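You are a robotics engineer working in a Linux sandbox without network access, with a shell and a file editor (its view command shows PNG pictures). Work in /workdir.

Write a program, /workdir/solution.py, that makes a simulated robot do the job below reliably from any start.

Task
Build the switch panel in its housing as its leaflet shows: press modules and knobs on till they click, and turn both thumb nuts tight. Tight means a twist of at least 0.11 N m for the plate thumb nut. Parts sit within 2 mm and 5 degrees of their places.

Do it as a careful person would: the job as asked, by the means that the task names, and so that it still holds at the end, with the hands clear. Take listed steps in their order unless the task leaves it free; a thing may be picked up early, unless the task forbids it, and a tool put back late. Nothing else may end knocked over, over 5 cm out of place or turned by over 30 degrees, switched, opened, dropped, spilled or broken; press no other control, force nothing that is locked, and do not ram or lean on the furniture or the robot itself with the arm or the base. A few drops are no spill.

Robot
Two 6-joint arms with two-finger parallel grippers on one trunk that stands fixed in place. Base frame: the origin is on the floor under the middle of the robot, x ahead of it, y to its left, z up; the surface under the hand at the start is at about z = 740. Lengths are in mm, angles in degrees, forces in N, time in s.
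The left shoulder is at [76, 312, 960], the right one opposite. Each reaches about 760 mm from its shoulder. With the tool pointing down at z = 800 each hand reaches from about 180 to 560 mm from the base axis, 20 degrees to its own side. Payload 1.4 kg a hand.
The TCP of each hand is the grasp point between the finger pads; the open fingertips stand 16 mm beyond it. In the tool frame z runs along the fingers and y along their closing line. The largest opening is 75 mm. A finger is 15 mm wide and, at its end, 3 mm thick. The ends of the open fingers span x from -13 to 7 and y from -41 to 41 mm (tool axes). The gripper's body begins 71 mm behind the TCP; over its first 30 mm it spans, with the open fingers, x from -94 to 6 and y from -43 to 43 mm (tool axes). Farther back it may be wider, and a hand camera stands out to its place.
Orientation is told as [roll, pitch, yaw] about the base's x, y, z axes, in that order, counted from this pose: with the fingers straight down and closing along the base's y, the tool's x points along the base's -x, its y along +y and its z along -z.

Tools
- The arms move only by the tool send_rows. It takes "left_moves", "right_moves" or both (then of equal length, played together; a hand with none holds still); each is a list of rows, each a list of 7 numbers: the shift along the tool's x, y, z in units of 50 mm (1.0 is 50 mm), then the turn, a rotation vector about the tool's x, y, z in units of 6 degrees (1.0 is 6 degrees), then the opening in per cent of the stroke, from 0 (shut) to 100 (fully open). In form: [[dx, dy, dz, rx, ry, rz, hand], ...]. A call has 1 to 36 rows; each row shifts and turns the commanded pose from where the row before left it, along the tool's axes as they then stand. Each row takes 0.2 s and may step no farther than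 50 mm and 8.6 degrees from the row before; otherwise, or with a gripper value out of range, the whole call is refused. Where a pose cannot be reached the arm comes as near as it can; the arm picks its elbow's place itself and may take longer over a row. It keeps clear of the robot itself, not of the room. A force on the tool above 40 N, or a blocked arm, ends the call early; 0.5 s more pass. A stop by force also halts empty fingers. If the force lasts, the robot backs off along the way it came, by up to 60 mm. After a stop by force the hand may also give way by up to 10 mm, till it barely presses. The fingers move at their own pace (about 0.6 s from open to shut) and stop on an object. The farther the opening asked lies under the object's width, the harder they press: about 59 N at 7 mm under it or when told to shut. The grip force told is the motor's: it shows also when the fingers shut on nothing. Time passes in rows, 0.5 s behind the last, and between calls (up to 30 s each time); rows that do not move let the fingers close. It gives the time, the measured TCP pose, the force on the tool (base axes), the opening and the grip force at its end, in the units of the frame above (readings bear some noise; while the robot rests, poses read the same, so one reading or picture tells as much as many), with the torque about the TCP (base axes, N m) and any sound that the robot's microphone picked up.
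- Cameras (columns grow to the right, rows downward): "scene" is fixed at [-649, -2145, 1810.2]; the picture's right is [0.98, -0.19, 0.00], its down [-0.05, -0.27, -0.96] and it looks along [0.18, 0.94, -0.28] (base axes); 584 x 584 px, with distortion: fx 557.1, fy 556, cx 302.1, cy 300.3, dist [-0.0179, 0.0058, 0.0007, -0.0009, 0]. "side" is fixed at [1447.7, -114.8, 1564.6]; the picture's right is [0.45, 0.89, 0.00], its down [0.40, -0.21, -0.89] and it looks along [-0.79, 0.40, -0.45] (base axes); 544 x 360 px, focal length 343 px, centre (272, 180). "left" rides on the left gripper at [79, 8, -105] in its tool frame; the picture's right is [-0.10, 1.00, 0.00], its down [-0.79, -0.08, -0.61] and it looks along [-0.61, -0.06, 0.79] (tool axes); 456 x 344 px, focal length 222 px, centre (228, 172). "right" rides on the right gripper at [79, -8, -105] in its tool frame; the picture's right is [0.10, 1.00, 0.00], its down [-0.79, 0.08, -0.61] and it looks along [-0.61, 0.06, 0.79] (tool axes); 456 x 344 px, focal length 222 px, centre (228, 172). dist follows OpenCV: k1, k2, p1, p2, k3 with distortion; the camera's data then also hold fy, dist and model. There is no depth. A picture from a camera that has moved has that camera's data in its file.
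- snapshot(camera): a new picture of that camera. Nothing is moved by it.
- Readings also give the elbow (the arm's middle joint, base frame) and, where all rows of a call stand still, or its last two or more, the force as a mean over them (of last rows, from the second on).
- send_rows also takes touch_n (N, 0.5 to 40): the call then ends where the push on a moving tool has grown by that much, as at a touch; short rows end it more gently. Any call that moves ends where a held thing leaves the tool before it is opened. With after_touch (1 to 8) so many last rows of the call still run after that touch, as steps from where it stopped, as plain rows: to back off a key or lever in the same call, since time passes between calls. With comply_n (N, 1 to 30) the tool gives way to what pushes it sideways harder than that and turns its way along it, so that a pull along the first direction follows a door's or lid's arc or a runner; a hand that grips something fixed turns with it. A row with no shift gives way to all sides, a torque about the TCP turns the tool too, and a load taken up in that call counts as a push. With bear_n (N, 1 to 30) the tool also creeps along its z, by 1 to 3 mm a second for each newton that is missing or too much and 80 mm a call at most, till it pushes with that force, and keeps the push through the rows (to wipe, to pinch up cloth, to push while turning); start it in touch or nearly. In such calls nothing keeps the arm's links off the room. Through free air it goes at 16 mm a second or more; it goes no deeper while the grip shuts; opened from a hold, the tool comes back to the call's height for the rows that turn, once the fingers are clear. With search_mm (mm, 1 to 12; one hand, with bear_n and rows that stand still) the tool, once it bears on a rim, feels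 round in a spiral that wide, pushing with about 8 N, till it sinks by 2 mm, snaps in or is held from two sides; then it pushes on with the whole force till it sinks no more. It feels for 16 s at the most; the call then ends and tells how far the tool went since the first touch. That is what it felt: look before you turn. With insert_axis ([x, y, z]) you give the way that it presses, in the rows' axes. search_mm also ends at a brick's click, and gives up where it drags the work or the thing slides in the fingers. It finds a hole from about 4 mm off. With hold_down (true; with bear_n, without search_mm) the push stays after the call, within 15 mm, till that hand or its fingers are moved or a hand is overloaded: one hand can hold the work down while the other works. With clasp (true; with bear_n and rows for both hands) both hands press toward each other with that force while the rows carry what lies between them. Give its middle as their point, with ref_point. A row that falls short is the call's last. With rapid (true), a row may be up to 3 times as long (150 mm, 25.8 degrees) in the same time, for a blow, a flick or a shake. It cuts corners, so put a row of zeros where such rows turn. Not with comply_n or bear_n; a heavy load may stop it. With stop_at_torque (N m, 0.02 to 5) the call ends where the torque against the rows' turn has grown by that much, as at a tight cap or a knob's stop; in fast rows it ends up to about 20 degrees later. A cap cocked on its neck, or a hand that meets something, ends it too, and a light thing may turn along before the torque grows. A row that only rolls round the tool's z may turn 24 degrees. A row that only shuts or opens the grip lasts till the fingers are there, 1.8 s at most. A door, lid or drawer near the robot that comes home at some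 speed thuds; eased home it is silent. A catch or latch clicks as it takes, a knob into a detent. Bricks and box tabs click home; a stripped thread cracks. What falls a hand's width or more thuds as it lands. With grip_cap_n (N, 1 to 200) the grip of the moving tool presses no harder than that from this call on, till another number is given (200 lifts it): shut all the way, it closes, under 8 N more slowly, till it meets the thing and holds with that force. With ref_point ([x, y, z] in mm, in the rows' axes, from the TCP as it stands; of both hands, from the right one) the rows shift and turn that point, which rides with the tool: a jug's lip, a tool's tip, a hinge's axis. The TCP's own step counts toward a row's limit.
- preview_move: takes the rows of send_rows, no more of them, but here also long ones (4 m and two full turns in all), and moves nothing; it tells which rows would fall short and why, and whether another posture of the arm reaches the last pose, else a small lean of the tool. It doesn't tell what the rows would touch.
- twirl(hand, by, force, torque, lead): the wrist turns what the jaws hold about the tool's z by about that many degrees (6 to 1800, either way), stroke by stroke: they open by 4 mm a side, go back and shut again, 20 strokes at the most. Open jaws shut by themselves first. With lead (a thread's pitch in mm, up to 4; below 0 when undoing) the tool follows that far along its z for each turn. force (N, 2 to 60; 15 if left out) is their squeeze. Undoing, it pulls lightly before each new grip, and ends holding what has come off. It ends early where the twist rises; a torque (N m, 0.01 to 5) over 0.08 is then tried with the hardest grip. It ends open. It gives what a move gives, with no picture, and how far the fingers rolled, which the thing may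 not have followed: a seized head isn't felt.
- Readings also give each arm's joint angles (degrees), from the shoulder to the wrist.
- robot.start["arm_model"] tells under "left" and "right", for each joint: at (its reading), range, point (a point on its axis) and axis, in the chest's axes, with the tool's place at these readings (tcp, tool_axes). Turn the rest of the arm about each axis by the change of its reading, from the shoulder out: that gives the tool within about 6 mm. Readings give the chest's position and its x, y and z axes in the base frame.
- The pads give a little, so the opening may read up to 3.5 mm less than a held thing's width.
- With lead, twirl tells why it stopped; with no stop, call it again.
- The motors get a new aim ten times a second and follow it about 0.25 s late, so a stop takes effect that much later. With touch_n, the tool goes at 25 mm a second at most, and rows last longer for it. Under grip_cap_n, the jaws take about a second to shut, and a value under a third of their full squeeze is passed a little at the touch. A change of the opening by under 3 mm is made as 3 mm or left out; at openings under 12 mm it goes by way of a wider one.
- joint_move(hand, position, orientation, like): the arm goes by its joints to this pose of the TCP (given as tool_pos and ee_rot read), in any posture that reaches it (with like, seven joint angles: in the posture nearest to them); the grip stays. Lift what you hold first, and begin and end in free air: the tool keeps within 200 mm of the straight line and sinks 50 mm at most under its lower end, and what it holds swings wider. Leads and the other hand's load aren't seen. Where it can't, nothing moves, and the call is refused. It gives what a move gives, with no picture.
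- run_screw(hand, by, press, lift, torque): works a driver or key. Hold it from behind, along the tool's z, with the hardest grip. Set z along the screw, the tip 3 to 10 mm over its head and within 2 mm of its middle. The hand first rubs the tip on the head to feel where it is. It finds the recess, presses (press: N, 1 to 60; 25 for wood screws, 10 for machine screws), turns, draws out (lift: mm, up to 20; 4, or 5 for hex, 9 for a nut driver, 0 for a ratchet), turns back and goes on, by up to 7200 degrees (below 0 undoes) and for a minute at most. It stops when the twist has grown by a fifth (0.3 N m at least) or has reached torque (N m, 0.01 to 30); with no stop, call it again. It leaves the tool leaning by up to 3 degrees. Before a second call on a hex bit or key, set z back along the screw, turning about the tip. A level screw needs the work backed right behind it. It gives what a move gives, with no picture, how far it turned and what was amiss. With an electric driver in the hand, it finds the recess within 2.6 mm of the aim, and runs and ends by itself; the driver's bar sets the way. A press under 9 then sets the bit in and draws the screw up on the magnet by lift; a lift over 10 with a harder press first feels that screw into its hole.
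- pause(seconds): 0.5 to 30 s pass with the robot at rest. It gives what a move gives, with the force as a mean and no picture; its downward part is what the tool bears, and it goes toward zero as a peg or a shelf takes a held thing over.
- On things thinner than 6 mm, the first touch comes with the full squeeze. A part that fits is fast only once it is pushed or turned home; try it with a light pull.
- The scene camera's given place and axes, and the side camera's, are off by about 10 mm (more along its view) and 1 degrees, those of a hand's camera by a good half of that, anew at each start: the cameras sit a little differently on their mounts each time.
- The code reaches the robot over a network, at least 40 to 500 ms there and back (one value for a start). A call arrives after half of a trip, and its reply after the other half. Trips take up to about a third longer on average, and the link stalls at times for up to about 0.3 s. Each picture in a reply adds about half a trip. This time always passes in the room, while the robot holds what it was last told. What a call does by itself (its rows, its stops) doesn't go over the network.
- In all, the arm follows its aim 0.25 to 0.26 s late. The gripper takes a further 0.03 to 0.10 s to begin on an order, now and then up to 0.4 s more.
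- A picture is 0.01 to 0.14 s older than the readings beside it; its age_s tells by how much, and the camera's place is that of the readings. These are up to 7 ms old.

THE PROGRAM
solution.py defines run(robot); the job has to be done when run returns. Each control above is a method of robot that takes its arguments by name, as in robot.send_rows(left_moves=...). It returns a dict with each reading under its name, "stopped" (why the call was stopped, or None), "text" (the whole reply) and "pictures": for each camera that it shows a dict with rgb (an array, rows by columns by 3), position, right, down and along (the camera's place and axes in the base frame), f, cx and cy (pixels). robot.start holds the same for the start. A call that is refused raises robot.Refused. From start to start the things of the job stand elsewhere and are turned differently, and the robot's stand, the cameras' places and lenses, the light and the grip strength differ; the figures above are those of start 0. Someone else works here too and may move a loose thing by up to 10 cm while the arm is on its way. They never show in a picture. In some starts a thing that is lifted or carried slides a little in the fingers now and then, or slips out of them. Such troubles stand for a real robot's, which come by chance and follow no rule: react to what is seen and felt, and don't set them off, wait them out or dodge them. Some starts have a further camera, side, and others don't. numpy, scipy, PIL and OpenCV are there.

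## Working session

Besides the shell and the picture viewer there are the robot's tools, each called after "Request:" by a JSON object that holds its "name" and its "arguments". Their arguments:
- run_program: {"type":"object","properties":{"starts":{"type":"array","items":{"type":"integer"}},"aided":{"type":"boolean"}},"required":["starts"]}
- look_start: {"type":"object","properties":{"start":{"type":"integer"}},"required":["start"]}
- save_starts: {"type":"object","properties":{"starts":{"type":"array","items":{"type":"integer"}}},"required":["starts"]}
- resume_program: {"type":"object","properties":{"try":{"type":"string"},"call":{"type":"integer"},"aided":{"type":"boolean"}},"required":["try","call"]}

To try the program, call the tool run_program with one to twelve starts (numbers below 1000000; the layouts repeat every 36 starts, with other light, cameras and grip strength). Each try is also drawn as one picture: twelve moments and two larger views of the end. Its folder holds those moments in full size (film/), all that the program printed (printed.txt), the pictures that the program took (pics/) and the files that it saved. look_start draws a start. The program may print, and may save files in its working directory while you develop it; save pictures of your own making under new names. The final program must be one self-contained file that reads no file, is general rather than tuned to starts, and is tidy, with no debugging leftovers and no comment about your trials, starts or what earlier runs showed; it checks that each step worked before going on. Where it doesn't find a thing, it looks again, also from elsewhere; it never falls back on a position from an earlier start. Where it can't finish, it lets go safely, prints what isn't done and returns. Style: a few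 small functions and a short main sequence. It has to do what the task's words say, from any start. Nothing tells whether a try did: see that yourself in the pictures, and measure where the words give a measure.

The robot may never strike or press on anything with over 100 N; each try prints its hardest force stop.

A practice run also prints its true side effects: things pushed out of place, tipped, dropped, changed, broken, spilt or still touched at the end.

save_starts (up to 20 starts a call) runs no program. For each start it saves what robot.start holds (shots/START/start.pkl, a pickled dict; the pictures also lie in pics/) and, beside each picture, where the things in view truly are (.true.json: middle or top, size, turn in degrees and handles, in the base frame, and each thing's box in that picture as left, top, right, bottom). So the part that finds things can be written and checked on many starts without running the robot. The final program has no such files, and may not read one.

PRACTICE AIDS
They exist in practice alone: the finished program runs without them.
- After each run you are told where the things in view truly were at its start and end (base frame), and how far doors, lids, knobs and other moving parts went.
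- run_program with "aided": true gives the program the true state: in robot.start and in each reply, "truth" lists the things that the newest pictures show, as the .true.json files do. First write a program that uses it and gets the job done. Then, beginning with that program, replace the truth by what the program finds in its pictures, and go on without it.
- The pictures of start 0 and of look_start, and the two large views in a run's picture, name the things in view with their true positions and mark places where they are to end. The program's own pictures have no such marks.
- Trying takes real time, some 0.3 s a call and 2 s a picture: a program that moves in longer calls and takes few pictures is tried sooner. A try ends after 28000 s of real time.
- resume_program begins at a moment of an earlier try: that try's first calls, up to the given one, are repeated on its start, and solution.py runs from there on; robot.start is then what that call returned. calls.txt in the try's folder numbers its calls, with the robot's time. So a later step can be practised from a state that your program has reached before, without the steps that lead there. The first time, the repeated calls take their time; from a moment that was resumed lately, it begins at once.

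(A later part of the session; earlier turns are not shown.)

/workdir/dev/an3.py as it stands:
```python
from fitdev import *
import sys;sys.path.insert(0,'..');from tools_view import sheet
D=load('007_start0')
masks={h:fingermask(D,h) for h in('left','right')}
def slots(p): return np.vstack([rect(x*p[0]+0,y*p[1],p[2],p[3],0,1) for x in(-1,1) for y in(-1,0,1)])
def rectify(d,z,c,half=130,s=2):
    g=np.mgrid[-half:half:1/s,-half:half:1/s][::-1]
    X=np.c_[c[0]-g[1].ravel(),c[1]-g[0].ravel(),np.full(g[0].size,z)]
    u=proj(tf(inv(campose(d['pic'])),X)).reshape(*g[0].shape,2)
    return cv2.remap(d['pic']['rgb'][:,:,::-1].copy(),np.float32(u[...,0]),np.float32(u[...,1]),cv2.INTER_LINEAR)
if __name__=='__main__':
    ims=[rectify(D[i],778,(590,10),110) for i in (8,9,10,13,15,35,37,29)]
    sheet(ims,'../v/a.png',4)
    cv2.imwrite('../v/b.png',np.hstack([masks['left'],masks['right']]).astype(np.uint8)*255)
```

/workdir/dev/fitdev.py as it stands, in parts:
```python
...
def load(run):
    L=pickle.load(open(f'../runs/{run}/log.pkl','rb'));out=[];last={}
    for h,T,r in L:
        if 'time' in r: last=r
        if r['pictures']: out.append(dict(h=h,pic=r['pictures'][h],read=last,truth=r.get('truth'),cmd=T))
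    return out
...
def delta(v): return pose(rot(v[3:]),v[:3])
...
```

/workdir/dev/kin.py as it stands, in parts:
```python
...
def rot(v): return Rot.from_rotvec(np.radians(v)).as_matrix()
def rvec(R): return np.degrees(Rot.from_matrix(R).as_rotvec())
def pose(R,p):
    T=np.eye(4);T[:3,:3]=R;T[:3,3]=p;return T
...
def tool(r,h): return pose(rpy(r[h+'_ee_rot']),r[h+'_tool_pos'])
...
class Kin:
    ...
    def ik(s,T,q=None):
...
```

View /workdir/v/a.png

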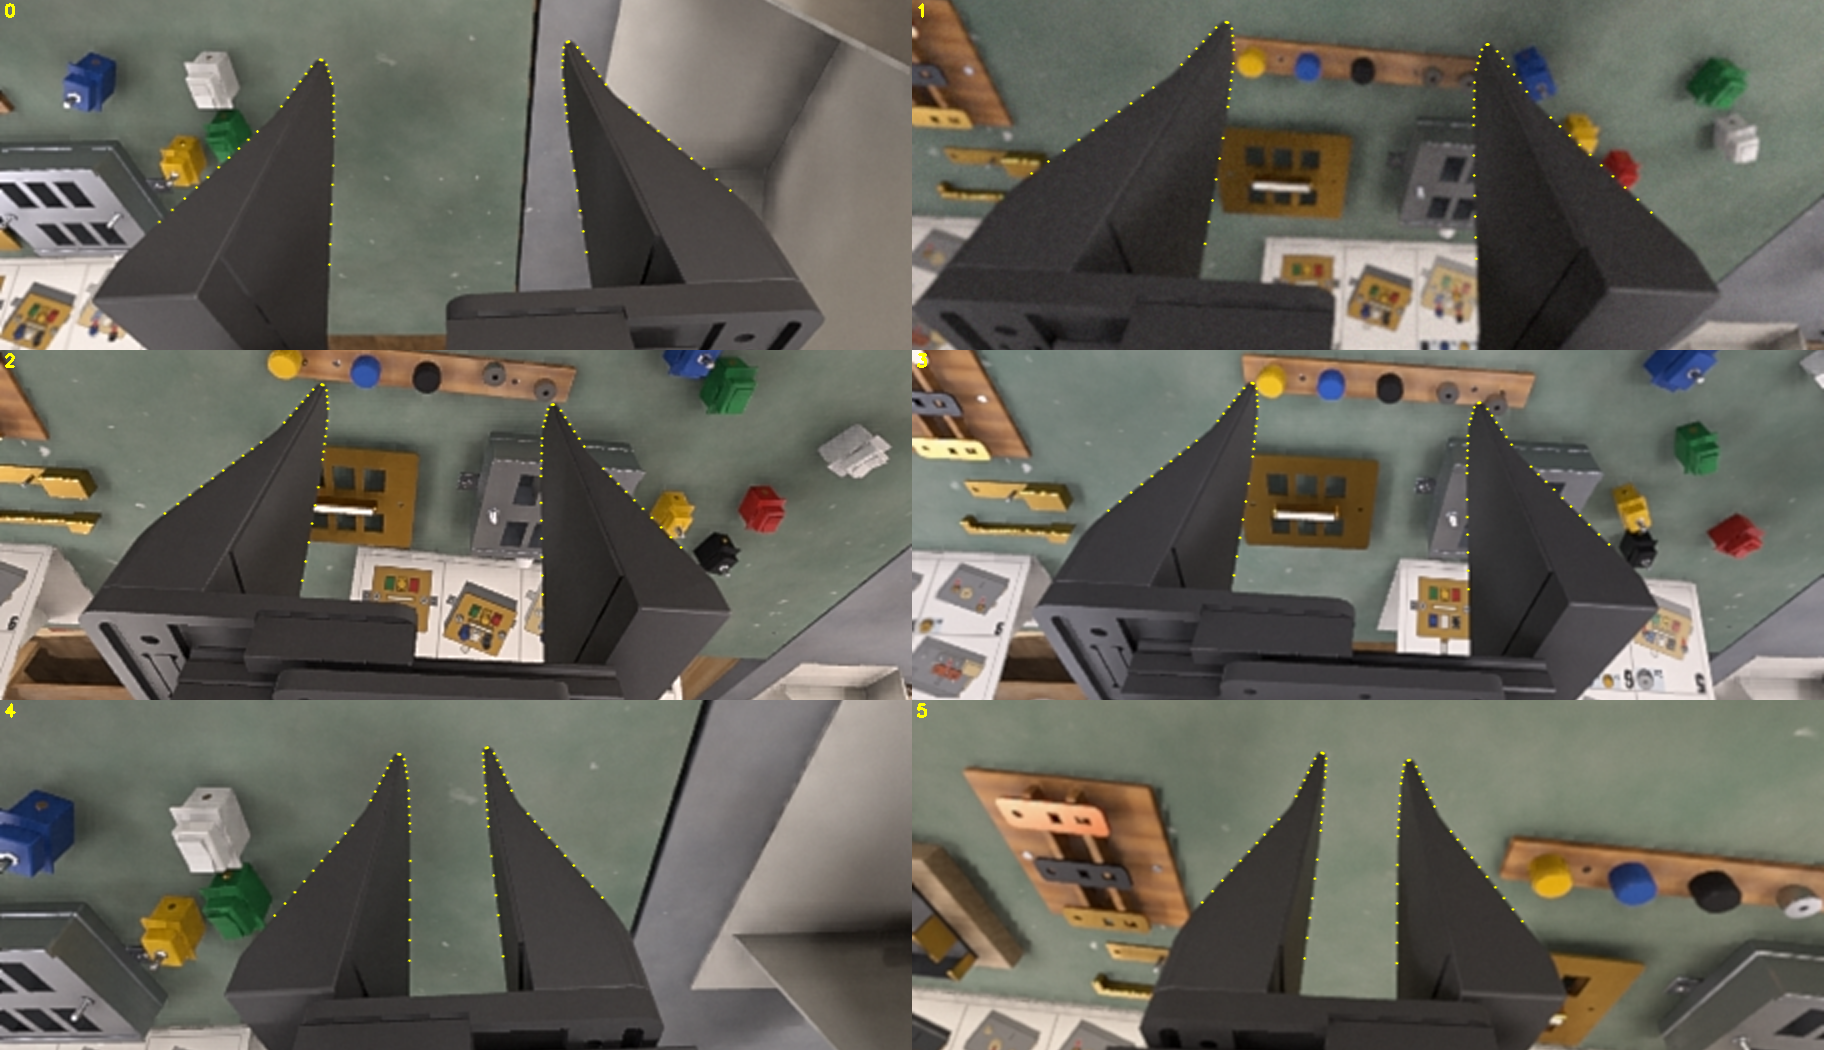

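```bash
cd /workdir/dev; cat > an9.py <<'E'
from an5 import *
fp,V,M=pickle.load(open('f.pkl','rb'))
st=pickle.load(open('../shots/0/start.pkl','rb'))
sh=np.array([-1.3,0,2.6])
MT={h:pose(np.eye(3),sh)@inv(delta(V[k])@inv(M[h])) for k,h in enumerate(('left','right'))}
obs=[]
idx,Ts=pickle.load(open('h7.pkl','rb'))
obs+=[(i,T,'H',None) for i,T in zip(idx,Ts)]
idx,Ts=pickle.load(open('p7.pkl','rb'))
obs+=[(i,T,'P',pose(np.eye(3),[590,-185,755])) for i,T in zip(idx,Ts)]
for (i,T),n in zip(pickle.load(open('m7.pkl','rb')),['blue']*4+['yellow']*3+['white']*3):
    t=[t for t in D[i]['truth'] if t['name'].startswith(n) and 'module' in t['name']][0]
    obs.append((i,T,'M',pose(rot([0,0,t['yaw']+90]),[*t['centre'][:2],740])))
K={h:Kin(st,h) for h in M}
def qof(d):
    h=d['h'];return K[h].ik(tool(d['read'],h),np.array(d['read'][h+'_joint angles'])[K[h].idx])[0]
Q={i:qof(D[i]) for i,*_ in obs}
for i,T,k,W in sorted(obs,key=lambda o:o[0]):
    d=D[i];h=d['h'];W=pose(np.eye(3),[560,20,780]) if W is None else W
    true=W@inv(T)@inv(MT[h]);rd=tool(d['read'],h)
    print(i,h[0],k,rd[:3,3],'err',true[:3,3]-rd[:3,3],rvec(true[:3,:3]@rd[:3,:3].T),'joint',K[h].ik(true,Q[i])[0]-Q[i],'q',np.round(Q[i]))
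E
python3 an9.py
```

```text
8 l H [481.3  55.9 905. ] err [-1.75 -5.28 -2.58] [0.19 1.34 1.49] joint [ 0.42  2.81 -4.65  3.12 -0.13  1.97] q [29. 53. 43. 72. 91. 10.]
9 l H [515.4  40.9 873. ] err [-0.14 -5.21 -4.46] [-0.15  1.14  1.51] joint [  0.26   8.17 -15.38   8.14  -0.25   1.89] q [30. 65. 29. 72. 91.  5.]
10 l H [550.3  28.9 853.3] err [-0.67 -8.51 -5.68] [-0.4   0.96  1.14] joint [ 0.6   4.42 -7.55  3.85 -0.12  1.93] q [29. 65. 34. 59. 93.  7.]
11 l H [576.6  23.5 835.1] err [-0.08 -4.42 -7.9 ] [-0.38  1.07  1.47] joint [ 0.26  2.95 -4.33  2.65  0.05  2.02] q [ 31.  62.  46.  43. 106.  25.]
13 l H [555.2  11.4 837.1] err [-0.13 -4.5  -6.63] [-0.29  1.33  1.83] joint [ 0.26  2.86 -4.35  2.85  0.12  2.32] q [32. 59. 51. 42. 99. 18.]
15 l H [526.5  19.5 889.4] err [-3.41 -2.46 -5.41] [0.39 1.84 0.95] joint [ 0.26  3.19 -5.19  3.58 -0.17  1.35] q [ 30.  60.  35.  65.  81. -27.]
16 l M [392.  138.  800.9] err [1.91 3.26 0.17] [0.03 1.37 0.9 ] joint [-0.85  1.07 -1.76  1.94 -0.56  0.11] q [ 26.  35. 101.  38.  90.  -2.]
17 l M [398.  134.8 792.3] err [-2.62  4.42 -1.41] [-0.33  1.24  1.08] joint [-0.77 -0.01  0.03  1.06 -0.68  0.66] q [ 29.  24. 123.   8. 103.  25.]
17 l M [398.  134.8 792.3] err [-0.31  3.26 -0.17] [-1.78  3.07  1.07] joint [-1.84  0.63 -1.84  3.18 -3.07  0.53] q [ 29.  24. 123.   8. 103.  25.]
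18 l M [395.7 132.5 803.4] err [-3.41  6.16  0.69] [0.83 2.57 1.  ] joint [-0.78  0.72 -1.68  3.58 -0.25  0.3 ] q [ 25.  27. 114.  24.  77. -41.]
18 l M [395.7 132.5 803.4] err [-3.65  5.31  2.7 ] [0.53 3.42 0.28] joint [-0.96  1.02 -2.77  5.18 -1.08 -0.44] q [ 25.  27. 114.  24.  77. -41.]
19 l M [407.4 242.  794.2] err [-2.58  2.59  0.84] [-0.22  2.33  1.21] joint [-0.6   0.65 -1.87  3.49 -0.32  0.8 ] q [ 10.  21. 127.   9.  91.   2.]
19 l M [407.4 242.  794.2] err [-3.56 -0.16 -0.26] [-1.17  2.13  0.51] joint [-0.62  0.53 -1.25  2.63 -1.43  0.47] q [ 10.  21. 127.   9.  91.   2.]
21 l M [403.2 245.3 800.8] err [-2.1  -0.54 -1.9 ] [0.56 2.38 0.3 ] joint [ 0.35  1.2  -1.96  3.01  0.59  0.49] q [  4.  18. 129.  10.  70. -40.]
22 l M [511.4 175.2 828.1] err [-3.15  5.86 -2.53] [-1.64  3.72  2.26] joint [-1.49  1.84 -3.1   4.43 -2.08  1.61] q [15. 39. 88. 31. 91.  3.]
25 l M [534.3 239.4 802.1] err [-0.71  1.61  3.18] [0.05 0.83 2.08] joint [-0.19  0.17 -1.13  1.5   0.44  1.87] q [  6.  49.  75.  41.  81. -24.]
26 r P [ 502.5 -180.4  865.5] err [-3.52  6.18  0.48] [-2.99 -3.68 -2.08] joint [ 2.1  -4.06  6.97 -5.51  4.34  3.66] q [14. 51. 57. 66. 91. 14.]
27 r P [ 555.4 -182.   839.7] err [0.44 7.31 4.35] [-1.9  -4.43 -2.4 ] joint [ 1.93 -3.6   6.23 -6.31  4.3   2.97] q [13. 50. 64. 46. 91.  4.]
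28 r P [ 559.6 -185.2  813.7] err [-3.94  4.61  2.92] [-2.46 -2.71 -2.58] joint [ 1.82 -3.2   5.58 -5.19  4.37  3.08] q [ 11.  50.  71.  38.  75. -36.]
29 r P [ 542.4 -181.8  837.5] err [-3.81  0.36  4.23] [-3.45 -2.95 -1.81] joint [ 1.6  -3.88  6.61 -5.07  4.43  3.04] q [ 15.  57.  52.  67.  79. -73.]
30 r P [ 540.2 -149.7  826.5] err [0.05 3.64 3.11] [-1.79 -4.79 -2.95] joint [ 1.61 -3.67  6.63 -5.64  4.17  3.97] q [ 19.  54.  60.  56. 106.  55.]
35 r H [533.2 -31.3 883.8] err [-5.47 -3.96 10.26] [-1.14 -3.45 -2.74] joint [ 0.92 -8.22 13.79 -7.82  3.85  2.44] q [30. 63. 30. 67. 92.  5.]
36 r H [558.3  -9.  859.7] err [-2.31 -2.93  2.34] [-0.24 -3.76 -3.26] joint [ 0.79 -6.15 12.13 -8.8   3.84  2.52] q [31. 62. 40. 51. 94.  9.]
37 r H [558.6 -50.7 822.3] err [-4.99 -3.48  0.38] [-1.38 -2.9  -2.51] joint [ 0.85 -4.8   9.53 -6.84  3.68  2.03] q [ 26.  61.  48.  47.  85. -12.]
```

```bash
cd /workdir; ls . dev runs v | head -150; cat dev/kin.py dev/base0.py
```

```text
.:
dev
pics
runs
shots
solution.py
start0
tools_view.py
v

dev:
an1.py
an2.py
an3.py
an4.py
an5.py
an6.py
an7.py
an8.py
an9.py
base0.py
e1.py
e2.py
e3.py
e4.py
f.pkl
fitdev.py
h7.pkl
kin.py
m7.pkl
p7.pkl

runs:
003_start9
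004_start0
005_start0
006_start0
007_start0

v:
a.png
b.png
c.png
d.png
import numpy as np
from scipy.spatial.transform import Rotation as Rot
R0=np.diag([-1.,1,-1])
def rot(v): return Rot.from_rotvec(np.radians(v)).as_matrix()
def rvec(R): return np.degrees(Rot.from_matrix(R).as_rotvec())
def pose(R,p):
    T=np.eye(4);T[:3,:3]=R;T[:3,3]=p;return T
def rpy(a): return Rot.from_euler('xyz',a,degrees=True).as_matrix()@R0
def to_rpy(R): return Rot.from_matrix(R@R0).as_euler('xyz',degrees=True)
def tool(r,h): return pose(rpy(r[h+'_ee_rot']),r[h+'_tool_pos'])
def campose(p): return pose(np.array([p['right'],p['down'],p['along']]).T,p['position'])
class Kin:
    def __init__(s,start,h):
        m=start['arm_model'][h];s.idx=[0,1,3,4,5,6]
        C=pose(np.array(start['chest axes']).T,start['chest position'])
        s.at=np.array(m['at'])[s.idx];s.rng=np.array(m['range'])[s.idx]
        s.pt=np.array(m['point'])[s.idx]@C[:3,:3].T+C[:3,3]
        s.ax=np.array(m['axis'])[s.idx]@C[:3,:3].T
        s.ax/=np.linalg.norm(s.ax,axis=1)[:,None]
        s.T=C@pose(Rot.from_matrix(np.array(m['tool_axes']).T).as_matrix(),m['tcp'])
    def fk(s,q,jac=False):
        M=np.eye(4);A=[];P=[]
        for a,p,d in zip(s.ax,s.pt,q-s.at):
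            A.append(M[:3,:3]@a);P.append(M[:3,:3]@p+M[:3,3])
            R=rot(a*d);M=M@pose(R,p-R@p)
        T=M@s.T
        if not jac: return T
        A=np.array(A);P=np.array(P)
        return T,np.vstack([np.cross(A,T[:3,3]-P).T*np.pi/180,A.T]),P
    def ik(s,T,q=None):
        q=s.at.copy() if q is None else q.copy()
        for i in range(60):
            F,J,_=s.fk(q,True)
            e=np.r_[T[:3,3]-F[:3,3],3*rvec(T[:3,:3]@F[:3,:3].T)]
            if np.linalg.norm(e)<0.02: break
            J=J.copy();J[3:]*=3
            d=np.linalg.solve(J.T@J+0.01*np.eye(6),J.T@e)
            d*=min(1,15/np.abs(d).max())
            q=np.clip(q+d,s.rng[:,0],s.rng[:,1])
        return q,np.linalg.norm(e)
import pickle
np.set_printoptions(precision=2,suppress=True,linewidth=170)
LOG=[]
class Arm:
    def __init__(s,robot,h):
        s.r=robot;s.h=h;s.last=robot.start;s.cmd=tool(robot.start,h);s.grip=100
        if 'arm_model' in robot.start: s.K=Kin(robot.start,h)
    def rows(s,T,step=30,turn=6):
        d=np.linalg.norm(T[:3,3]-s.cmd[:3,3]);w=rvec(s.cmd[:3,:3].T@T[:3,:3])
        n=int(max(1,np.ceil(d/step),np.ceil(np.linalg.norm(w)/turn)))
        out=[];A=s.cmd
        for i in range(1,n+1):
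            B=pose(s.cmd[:3,:3]@rot(w*i/n),s.cmd[:3,3]+(T[:3,3]-s.cmd[:3,3])*i/n)
            D=np.linalg.inv(A)@B;A=B
            out.append([float(x) for x in (*(D[:3,3]/50),*(rvec(D[:3,:3])/6),s.grip)])
        return out
    def go(s,T,grip=None,step=30,turn=6,still=0,**k):
        if grip is not None: s.grip=grip
        rows=s.rows(T,step,turn)+[[0,0,0,0,0,0,s.grip]]*still
        for i in range(0,len(rows),36):
            r=s.r.send_rows(**{s.h+'_moves':rows[i:i+36]},**k)
            s.last=r
        s.cmd=T.copy();M=tool(r,s.h)
        print(s.h,'t',r['time'],'cmd',T[:3,3],'err',M[:3,3]-T[:3,3],rvec(M[:3,:3]@T[:3,:3].T),'F',r[s.h+'_wrist_force'],r['stopped'],list(r['pictures']))
        LOG.append((s.h,T.copy(),r))
        return r
    def snap(s):
        r=s.r.snapshot(camera=s.h);LOG.append((s.h,s.cmd.copy(),r));return r
def P(x,y,z,yaw=0,tilt=0): return pose(rot([0,0,yaw])@rot([0,-tilt,0])@R0,[x,y,z])
def dump(): pickle.dump(LOG,open('log.pkl','wb'))
def qrows(s,qs,**k):
    out=[];A=s.cmd
    for q in qs:
        B=s.K.fk(q);D=np.linalg.inv(A)@B;A=B
        out.append([float(x) for x in (*(D[:3,3]/50),*(rvec(D[:3,:3])/6),s.grip)])
    r=s.r.send_rows(**{s.h+'_moves':out},**k);s.cmd=A;s.last=r
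    return r
def qread(s,r=None):
    r=r or s.last
    return s.K.ik(tool(r,s.h),np.array(r[s.h+'_joint angles'])[s.K.idx])[0]
Arm.qrows=qrows;Arm.qread=qread
def gq(s,T,grip=None):
    q,e=s.K.ik(T,s.qread())
    if e>1: print('UNREACH',T[:3,3],e);return False
    s.go(T,grip);return True
Arm.gq=gq
```

```bash
cd /workdir; cat dev/fitdev.py dev/an8.py dev/an6.py dev/an4.py dev/e4.py; cat tools_view.py
```

```text
from kin import *
import cv2,pickle
from scipy.optimize import least_squares
np.set_printoptions(precision=2,suppress=True,linewidth=190)
inv=np.linalg.inv
def load(run):
    L=pickle.load(open(f'../runs/{run}/log.pkl','rb'));out=[];last={}
    for h,T,r in L:
        if 'time' in r: last=r
        if r['pictures']: out.append(dict(h=h,pic=r['pictures'][h],read=last,truth=r.get('truth'),cmd=T))
    return out
def tf(T,X): return X@T[:3,:3].T+T[:3,3]
def proj(X): return X[:,:2]/X[:,2:]*222.4+[228,172]
def delta(v): return pose(rot(v[3:]),v[:3])
def seg(a,b,pol=0,n=None,m=0.15):
    a=np.array(a,float);b=np.array(b,float);n=n or 5
    t=np.linspace(m,1-m,n)[:,None];d=(b-a)/np.linalg.norm(b-a)
    return np.c_[a+(b-a)*t,np.tile(d,(n,1)),np.full(n,pol)]
def rect(cx,cy,l,w,z,pol,n=5):
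    c=[(cx+l/2,cy+w/2,z),(cx-l/2,cy+w/2,z),(cx-l/2,cy-w/2,z),(cx+l/2,cy-w/2,z)]
    return np.vstack([seg(c[i],c[(i+1)%4],pol,n) for i in range(4)])
def circ(cx,cy,r,z,pol,n=12):
    a=np.arange(n)*2*np.pi/n
    return np.c_[cx+r*np.cos(a),cy+r*np.sin(a),np.full(n,z),-np.sin(a),np.cos(a),0*a,np.full(n,pol)]
def pn(T,E):
    u=proj(tf(T,E[:,:3]));t=proj(tf(T,E[:,:3]+0.1*E[:,3:6]))-u
    t/=np.linalg.norm(t,axis=1)[:,None]+1e-12
    return u,np.c_[-t[:,1],t[:,0]],t
def match(img,u,n,t,pol,R):
    s=np.arange(-R-1,R+1.01,0.5)
    prof=0
    for k in(-1,0,1):
        g=(u+k*t)[:,None]+s[None,:,None]*n[:,None]
        prof=prof+cv2.remap(img,np.float32(g[...,0]),np.float32(g[...,1]),cv2.INTER_CUBIC,borderMode=cv2.BORDER_REPLICATE)/3
    g=prof[:,2:]-prof[:,:-2];s=s[1:-1]
    sc=np.where(pol[:,None]==0,np.linalg.norm(g,axis=2)/1.73,g.mean(2)*pol[:,None])
    i=np.argmax((sc*np.exp(-0.5*(s/R)**2))[:,1:-1],1)+1;k=np.arange(len(i))
    for _ in range(2):
        i=np.clip(i+(sc[k,i+1]>sc[k,i])*1-(sc[k,i-1]>sc[k,i])*1,1,len(s)-2)
    a,b,c=sc[k,i-1],sc[k,i],sc[k,i+1]
    d=s[i]+0.5*np.clip(0.5*(a-c)/np.minimum(a-2*b+c,-1e-6),-1,1)
    ok=(b>2.5)&(b>=a)&(b>=c)&(u[:,0]>3)&(u[:,0]<452)&(u[:,1]>3)&(u[:,1]<340)
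    return u+d[:,None]*n,ok,b
def draw(img,T,E,s=3,col=(0,255,255),out=None):
    if out is None: out=cv2.resize(img[:,:,::-1].copy(),None,fx=s,fy=s,interpolation=cv2.INTER_CUBIC)
    for p in proj(tf(T,E[:,:3])):
        if np.abs(p).max()<2000: cv2.circle(out,tuple(np.int32(((p+0.5)*s-0.5)*16)),12,col,-1,16,4)
    return out
def fit(img,T,model,radii=(8,5,3,2,2),mask=None,prior=1e-3):
    I=np.float32(img)
    for R in radii:
        E=model(T);u,n,t=pn(T,E);m,ok,b=match(I,u,n,t,E[:,6],R)
        if mask is not None: ok&=~mask[np.clip(u[:,1],0,343).astype(int),np.clip(u[:,0],0,455).astype(int)]
        f=lambda v:np.r_[((proj(tf(T@delta(v),E[ok,:3]))-m[ok])*n[ok]).sum(1),prior*v]
        r=least_squares(f,np.zeros(6),loss='cauchy',f_scale=R/5);T=T@delta(r.x)
    return T,np.median(np.abs(r.fun)),(np.abs(r.fun[:-6])<0.7).sum()
def bundle(imgs,Ts,model,p0,masks,its=4,R=2,free=None):
    p=np.array(p0,float);Ts=list(Ts);N=len(Ts);npar=len(p)
    from scipy.sparse import lil_matrix
    for it in range(its):
        M=[]
        for i in range(N):
            E=model(Ts[i],p);u,n,t=pn(Ts[i],E);m,ok,b=match(np.float32(imgs[i]),u,n,t,E[:,6],R)
            ok&=~masks[i][np.clip(u[:,1],0,343).astype(int),np.clip(u[:,0],0,455).astype(int)]
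            if E.shape[1]>7: ok&=E[:,7]>0
            M.append((m,n,ok))
        def f(v):
            return np.concatenate([((proj(tf(Ts[i]@delta(v[npar+6*i:npar+6*i+6]),model(Ts[i],p+v[:npar])[ok,:3]))-m[ok])*n[ok]).sum(1) for i,(m,n,ok) in enumerate(M)]+[v*0.01])
        sz=[ok.sum() for m,n,ok in M];S=lil_matrix((sum(sz)+npar+6*N,npar+6*N));o=0
        for i,z in enumerate(sz): S[o:o+z,:npar]=1;S[o:o+z,npar+6*i:npar+6*i+6]=1;o+=z
        for i in range(npar+6*N): S[o+i,i]=1
        v=np.zeros(npar+6*N)
        from scipy.optimize._numdiff import approx_derivative
        J=approx_derivative(f,v,'2-point',abs_step=1e-3,sparsity=S).toarray();r0=f(v)
        for _ in range(8):
            r=r0+J@v;w=1/(1+(r/0.4)**2);v=-np.linalg.solve(J.T@(J*w[:,None]),J.T@(w*r0))
        p+=v[:npar];Ts=[Ts[i]@delta(v[npar+6*i:npar+6*i+6]) for i in range(N)]
        print(p,np.median(np.abs(f(v*0)[:o])),np.median(np.abs(r[:o])))
    return p,Ts
def fingermask(D,h):
    A=np.array([d['pic']['rgb'] for d in D if d['h']==h and d['read'][h+'_grip_width']>70],float)
    hi=np.percentile(A.max(3),60,axis=0);sat=np.percentile(A.max(3)-A.min(3),85,axis=0)
    m=cv2.morphologyEx(np.uint8(sat<12),cv2.MORPH_OPEN,np.ones((3,3)))
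    m[:140]=0
    return cv2.dilate(m,np.ones((7,7)))>0
def boxedges(T,boxes,extra=()):
    """boxes: (cx,cy,l,w,z0,z1); returns samples with a visible flag"""
    eye=inv(T)[:3,3];out=[]
    for cx,cy,l,w,z0,z1 in boxes:
        out+=[rect(cx,cy,l,w,z0,0,6),rect(cx,cy,l,w,z1,0,6)]
        for sx in(-1,1):
            for sy in(-1,1): out.append(seg((cx+sx*l/2,cy+sy*w/2,z0),(cx+sx*l/2,cy+sy*w/2,z1),0,4,.25))
    E=np.vstack(out);return np.c_[E,visible(eye,E[:,:3],list(boxes)+list(extra))]
def visible(eye,X,boxes):
    vis=np.ones(len(X),bool);d=eye-X;d[np.abs(d)<1e-9]=1e-9
    for cx,cy,l,w,z0,z1 in boxes:
        lo=np.array([cx-l/2,cy-w/2,z0])+.05;hi=np.array([cx+l/2,cy+w/2,z1])-.05
        a=(lo-X)/d;b=(hi-X)/d
        vis&=~(np.maximum(np.minimum(a,b).max(1),0)<np.maximum(a,b).min(1))
    return vis
from an5 import *
def mount(st,h): return inv(tool(st,h))@campose(st['pictures'][h])
S=[pickle.load(open(f'../shots/{s}/start.pkl','rb')) for s in range(36)]
def avg(Ts): return pose(Rot.from_matrix([T[:3,:3] for T in Ts]).mean().as_matrix(),np.mean([T[:3,3] for T in Ts],0))
M={h:avg([mount(s,h) for s in S]) for h in('left','right')}
def fm(p,w):
    P=np.array(p).reshape(-1,3);out=[]
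    for s in(1,-1):
        Q=P*[1,s,1]+[0,s*w/2,0]
        out+=[seg(Q[i],Q[i+1],-s,n) for i,n in[(0,6),(1,10)]]+[seg(Q[i+1],Q[i],-s,n) for i,n in[(4,4),(5,6),(6,6)]]
        out.append(seg(Q[4],Q[0],-s,3,.4))
    return np.vstack(out)
if __name__=='__main__':
    print(M)
    pairs=[((157.5,155.5),(286.5,146)),((136.5,183),(307,173)),((70,245),(372,224)),((47,271),(397,245)),((161.5,155.5),(282,146)),((166,170),(281,161)),((166.5,215),(287,205)),((163.5,270),(295.5,262))]
    C=inv(M['left']@delta(np.array([0,0,0,0,0,0.])));p=[]
    def tri(v):
        C=inv(M['left']@delta(np.r_[v[:3],0,0,0]));P=v[3:].reshape(-1,3)
        r=[(proj(tf(C,np.array([[x,-y-37.5,z],[x,y+37.5,z]])))-np.array(pr)).ravel() for (x,y,z),pr in zip(P,pairs)]
        return np.r_[np.concatenate(r),P[4:,1]*3,v[:3]*.05]
    r=least_squares(tri,np.zeros(27));print(r.x[:3],r.x[3:].reshape(-1,3));p=r.x[3:]
    print(r.fun)
    imgs=[];Ts=[];W=[];H=[]
    def search(img,h,w):
        g=cv2.GaussianBlur(np.log(np.float32(img).mean(2)+10),(0,0),2)
        gx=cv2.Sobel(g,5,1,0);gy=cv2.Sobel(g,5,0,1);E=fm(p,w);C=inv(M[h]);u,n,t=pn(C,E)
        G=np.mgrid[-14:15,-14:15,-20:21:1.5].reshape(3,-1).T
        X=(tf(C,E[:,:3])[None]+G[:,None]);i=np.int32(np.clip(X[...,:2]/X[...,2:]*222.4+[228.5,172.5],0,[455,343]))
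        s=np.clip((gx[i[...,1],i[...,0]]*n[:,0]+gy[i[...,1],i[...,0]]*n[:,1])*E[:,6],-.7,.7).sum(1)
        return pose(np.eye(3),G[np.argmax(s)])@C,s.max()
    items=[(s['pictures'][h]['rgb'],h,75) for s in S for h in M]+[(D[i]['pic']['rgb'],D[i]['h'],D[i]['read'][D[i]['h']+'_grip_width']) for i in(0,1,2,4,5,6)]
    for img,h,w in items:
        T,sc=search(img,h,w);T,r,n=fit(img,T,lambda T:fm(p,w),(3,2),prior=np.array([.01]*3+[2]*3));imgs.append(img);Ts.append(T);W.append(w);H.append(h)
    # bundle with priors
    p=p.copy()
    grp=list(range(72))+[0,0,0,1,1,1];V=np.zeros((72,6))
    for i in range(72):
        Dl=Ts[i]@M[H[i]];V[i]=np.r_[Dl[:3,3],rvec(Dl[:3,:3])]
    for it in range(6):
        A=np.zeros((24+432,)*2);b=np.zeros(24+432);res=[]
        for i,g in enumerate(grp):
            TT=lambda v:delta(v)@inv(M[H[i]])
            E=fm(p,W[i]);u,n,t=pn(TT(V[g]),E);m,ok,_=match(np.float32(imgs[i]),u,n,t,E[:,6],2)
            f=lambda x:((proj(tf(TT(V[g]+x[24:]),fm(p+x[:24],W[i])[ok,:3]))-m[ok])*n[ok]).sum(1)
            r0=f(np.zeros(30));J=np.array([(f(e*1e-3)-r0)/1e-3 for e in np.eye(30)]).T
            w=1/(1+(r0/.4)**2)/.3**2;k=np.r_[0:24,24+6*g:30+6*g]
            A[np.ix_(k,k)]+=J.T@(J*w[:,None]);b[k]+=J.T@(w*r0);res.append(np.median(np.abs(r0)))
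        pw=np.tile(1/np.array([4,4,6,.6,.6,.6])**2,72);A[24:,24:]+=np.diag(pw);b[24:]+=pw*V.ravel()
        A[:24,:24]+=np.eye(24)*2
        for k in(13,): A[k,k]+=1000;b[k]+=1000*p[k]
        x=-np.linalg.solve(A,b);p+=x[:24];V+=x[24:].reshape(-1,6);print(np.median(res),np.max(res))
    print(p.reshape(-1,3));print(V.mean(0),V.std(0),np.abs(V).max(0));print(V[:8])
    pickle.dump((p,V,M),open('f.pkl','wb'))
    sheet([draw(imgs[i],delta(V[grp[i]])@inv(M[H[i]]),fm(p,W[i]),2)[250:600] for i in(0,7,33,55,74,77)],'../v/a.png',2)
from an5 import *
def mm(T,p):
    E=boxedges(T,[(0,0,p[0],p[1],0,p[2]),(0,0,48,27,p[2],p[2]+1.5),(0,0,p[3],p[4],p[2]+1.5,p[5])],[(0,0,9,9,p[5],49)])
    E[64:88,7]*=0.5
    return E
def vis(E): return E[E[:,7]>0][:,:7]
def guess2(d,c,yaw,p):
    g=cv2.GaussianBlur(np.float32(d['pic']['rgb']),(0,0),1.2)
    gx=cv2.Sobel(g,5,1,0);gy=cv2.Sobel(g,5,0,1)
    C=inv(campose(d['pic']));best=[];E=vis(mm(C@pose(rot([0,0,yaw]),[*c,740]),p))
    for dz in range(-6,19,3):
        for dx in range(-20,21,2):
            for dy in range(-12,13,2):
                T=C@pose(rot([0.4,-1.3,yaw-2]),[c[0]+dx,c[1]+dy,740+dz]);u,n,t=pn(T,E)
                i=np.int32(np.clip(u+.5,0,[455,343]))
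                s=np.linalg.norm(gx[i[:,1],i[:,0]]*n[:,:1]+gy[i[:,1],i[:,0]]*n[:,1:],axis=1)
                best.append((np.clip(s,0,100).sum(),T))
    return max(best,key=lambda b:b[0])[1]
if __name__=='__main__':
    p=[41.5,22.5,26,32,21,37];L=[];ims=[]
    for i,name in[(16,'blue dimmer module'),(17,'blue dimmer module'),(18,'blue dimmer module'),(19,'blue dimmer module'),(18,'yellow dimmer module'),(22,'yellow dimmer module'),(25,'yellow dimmer module'),(21,'white switch module'),(19,'white switch module'),(17,'white switch module')]:
        d=D[i];t=[t for t in d['truth'] if t['name']==name][0]
        T=guess2(d,t['centre'][:2],t['yaw']+90,p)
        T,r,n=fit(d['pic']['rgb'],T,lambda T:vis(mm(T,p)),(3,2,2));L.append((i,T));print(i,r,n,t['centre'],t['yaw']+90)
    p,Ts=bundle([D[i]['pic']['rgb'] for i,T in L],[T for i,T in L],mm,p,[masks['left']&False]*len(L),8,2)
    for (i,_),T in zip(L,Ts):
        W=campose(D[i]['pic'])@T;print(i,W[:3,3],rvec(W[:3,:3]))
        c=np.int32(proj(tf(T,np.array([[0,0,24.]])))[0]*4)
        im=cv2.copyMakeBorder(draw(D[i]['pic']['rgb'],T,vis(mm(T,p)),4,(255,0,255)),200,200,200,200,0)
        ims.append(cv2.rotate(im[c[1]+10:c[1]+390,c[0]+20:c[0]+380],cv2.ROTATE_180))
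    pickle.dump([(i,T) for (i,_),T in zip(L,Ts)],open('m7.pkl','wb'))
    ims+=[facing(D[L[k][0]]['pic']['rgb'],Ts[k],np.array([0,0,40.]),36,38,10) for k in (1,2,3,6)]
    ims+=[plane(D[21]['pic']['rgb'],Ts[7],[0,8,35],[1,0,0],[0,0,1],45,45,8)]
    sheet(ims,'../v/a.png',5)
from an3 import *
def guess(d,z,c,E,mask,pol=1):
    # brute force over x,y,yaw,z using signed gradients
    g=cv2.GaussianBlur(np.log(np.float32(d['pic']['rgb']).mean(2)+10),(0,0),1.5)
    gx=cv2.Sobel(g,5,1,0)*~mask;gy=cv2.Sobel(g,5,0,1)*~mask
    C=inv(campose(d['pic']));best=[]
    for yaw in range(-6,7,3):
      for dz in range(-16,17,4):
        for dx in range(-45,46,3):
            for dy in range(-24,25,3):
                T=C@pose(rot([0,0,yaw]),[c[0]+dx,c[1]+dy,z+dz]);u,n,t=pn(T,E)
                ok=(u[:,0]>0)&(u[:,0]<455)&(u[:,1]>0)&(u[:,1]<343);i=np.int32(u[ok]+.5)
                s=((gx[i[:,1],i[:,0]]*n[ok,0]+gy[i[:,1],i[:,0]]*n[ok,1])*E[ok,6])
                best.append((np.clip(s,-.5,.5).sum(),T))
    return max(best,key=lambda b:b[0])[1]
def hm(T,p): return np.vstack([rect(x*p[0],y*31,p[1],p[2],0,1) for x in(-1,1) for y in(-1,0,1)])
def pm(T,p): return np.vstack([rect(x*p[0],y*p[3],p[1],p[2],0,1,4) for x in(-1,1) for y in(-1,0,1)]+[rect(0,0,p[4],150,0,0,12)])
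if __name__=='__main__':
    idx=[8,9,10,11,13,15,35,36,37];Ts=[];ims=[]
    p=[35,44,24]
    for i in idx:
        d=D[i];E=hm(0,p)[::2];T=guess(d,778,(565,10),E,masks[d['h']])
        T,r,n=fit(d['pic']['rgb'],T,lambda T:hm(T,p),mask=masks[d['h']]);Ts.append(T);print(i,r,n)
    p,Ts=bundle([D[i]['pic']['rgb'] for i in idx],Ts,hm,p,[masks[D[i]['h']] for i in idx])
    pickle.dump((idx,Ts),open('h7.pkl','wb'))
    for i,T in zip(idx,Ts):
        W=campose(D[i]['pic'])@T;print(i,W[:3,3],rvec(W[:3,:3]))
        ims.append(cv2.rotate(draw(D[i]['pic']['rgb'],T,hm(T,p),2),cv2.ROTATE_180)[250:])
    idx=[26,27,28,29,30];Ts=[];p=[35,36,22,31,150]
    for i in idx:
        d=D[i];E=pm(0,p)[:96:2];T=guess(d,755,(570,-180),E,masks[d['h']])
        T,r,n=fit(d['pic']['rgb'],T,lambda T:pm(T,p),mask=masks[d['h']]);Ts.append(T);print(i,r,n)
    p,Ts=bundle([D[i]['pic']['rgb'] for i in idx],Ts,pm,p,[masks[D[i]['h']] for i in idx],6,3)
    pickle.dump((idx,Ts),open('p7.pkl','wb'))
    for i,T in zip(idx,Ts):
        W=campose(D[i]['pic'])@T;print(i,W[:3,3],rvec(W[:3,:3]))
        ims.append(cv2.rotate(draw(D[i]['pic']['rgb'],T,pm(T,p),2),cv2.ROTATE_180)[250:])
    sheet([ims[k] for k in(2,6,10,11,12,13)],'../v/a.png',2)
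def run(robot):
    R=Arm(robot,'right');L=Arm(robot,'left')
    try:
        R.go(P(330,-300,900,0,0));L.go(P(330,300,900,0,0))
        for A,y in((L,400),(R,-330)):
            A.go(P(300,y,850,0,0))
            for g in (100,66,33,0):
                A.go(A.cmd,grip=g,still=4);A.snap()
            A.go(A.cmd,grip=100)
        L.go(P(400,200,920,0,0))
        for p in [(480,60,900,-20,10),(520,40,870,-25,15),(560,30,860,-20,25),(580,20,850,0,35),(540,80,830,-40,20),(560,10,830,-10,30),(620,0,840,-10,45),(520,20,880,-60,20)]:
            if L.gq(P(*p)): L.snap()
        L.go(P(450,200,900,0,0))
        for p in [(400,132,810,-30,10),(400,132,800,0,30),(395,132,800,-70,20),(410,245,800,-5,25),(400,250,810,40,15),(400,245,800,-50,30),(505,175,820,-10,20),(630,231,810,10,35),(600,231,830,-30,25),(545,242,815,-32,20)]:
            if L.gq(P(*p)): L.snap()
        L.go(P(400,200,900,0,0))
        R.go(P(400,-200,900,0,0))
        for p in [(500,-185,860,0,5),(560,-185,830,10,20),(560,-185,810,50,25),(540,-185,830,90,10),(540,-150,830,-40,20),(425,-160,800,0,0),(425,-110,790,20,25),(425,-35,790,20,0),(415,-35,785,30,25),(520,-40,870,25,15),(560,-10,850,20,28),(560,-50,830,40,25)]:
            if R.gq(P(*p)): R.snap()
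        R.go(P(400,-100,900,0,0))
        R.go(P(420,-90,920,0,30),grip=27)
        L.go(P(420,110,930,-85,45));L.snap()
        L.go(P(440,30,890,-85,50));L.snap()
    finally: dump()
import cv2,sys,numpy as np
def up(path,out,s=3,crop=None):
    im=cv2.imread(path)
    if crop: im=im[crop[1]:crop[3],crop[0]:crop[2]]
    cv2.imwrite(out,cv2.resize(im,None,fx=s,fy=s,interpolation=cv2.INTER_CUBIC))
def sheet(paths,out,cols=3,s=1,crop=None,labels=None):
    ims=[]
    for i,p in enumerate(paths):
        im=cv2.imread(p) if isinstance(p,str) else p
        if crop: im=im[crop[1]:crop[3],crop[0]:crop[2]]
        im=cv2.resize(im,None,fx=s,fy=s,interpolation=cv2.INTER_CUBIC)
        cv2.putText(im,str(labels[i] if labels else i),(4,16),0,0.55,(0,255,255),2)
        ims.append(im)
    h=max(i.shape[0] for i in ims);w=max(i.shape[1] for i in ims)
    rows=(len(ims)+cols-1)//cols
    S=np.zeros((rows*h,cols*w,3),np.uint8)
    for i,im in enumerate(ims):
        S[i//cols*h:i//cols*h+im.shape[0],i%cols*w:i%cols*w+im.shape[1]]=im
    cv2.imwrite(out,S)
```

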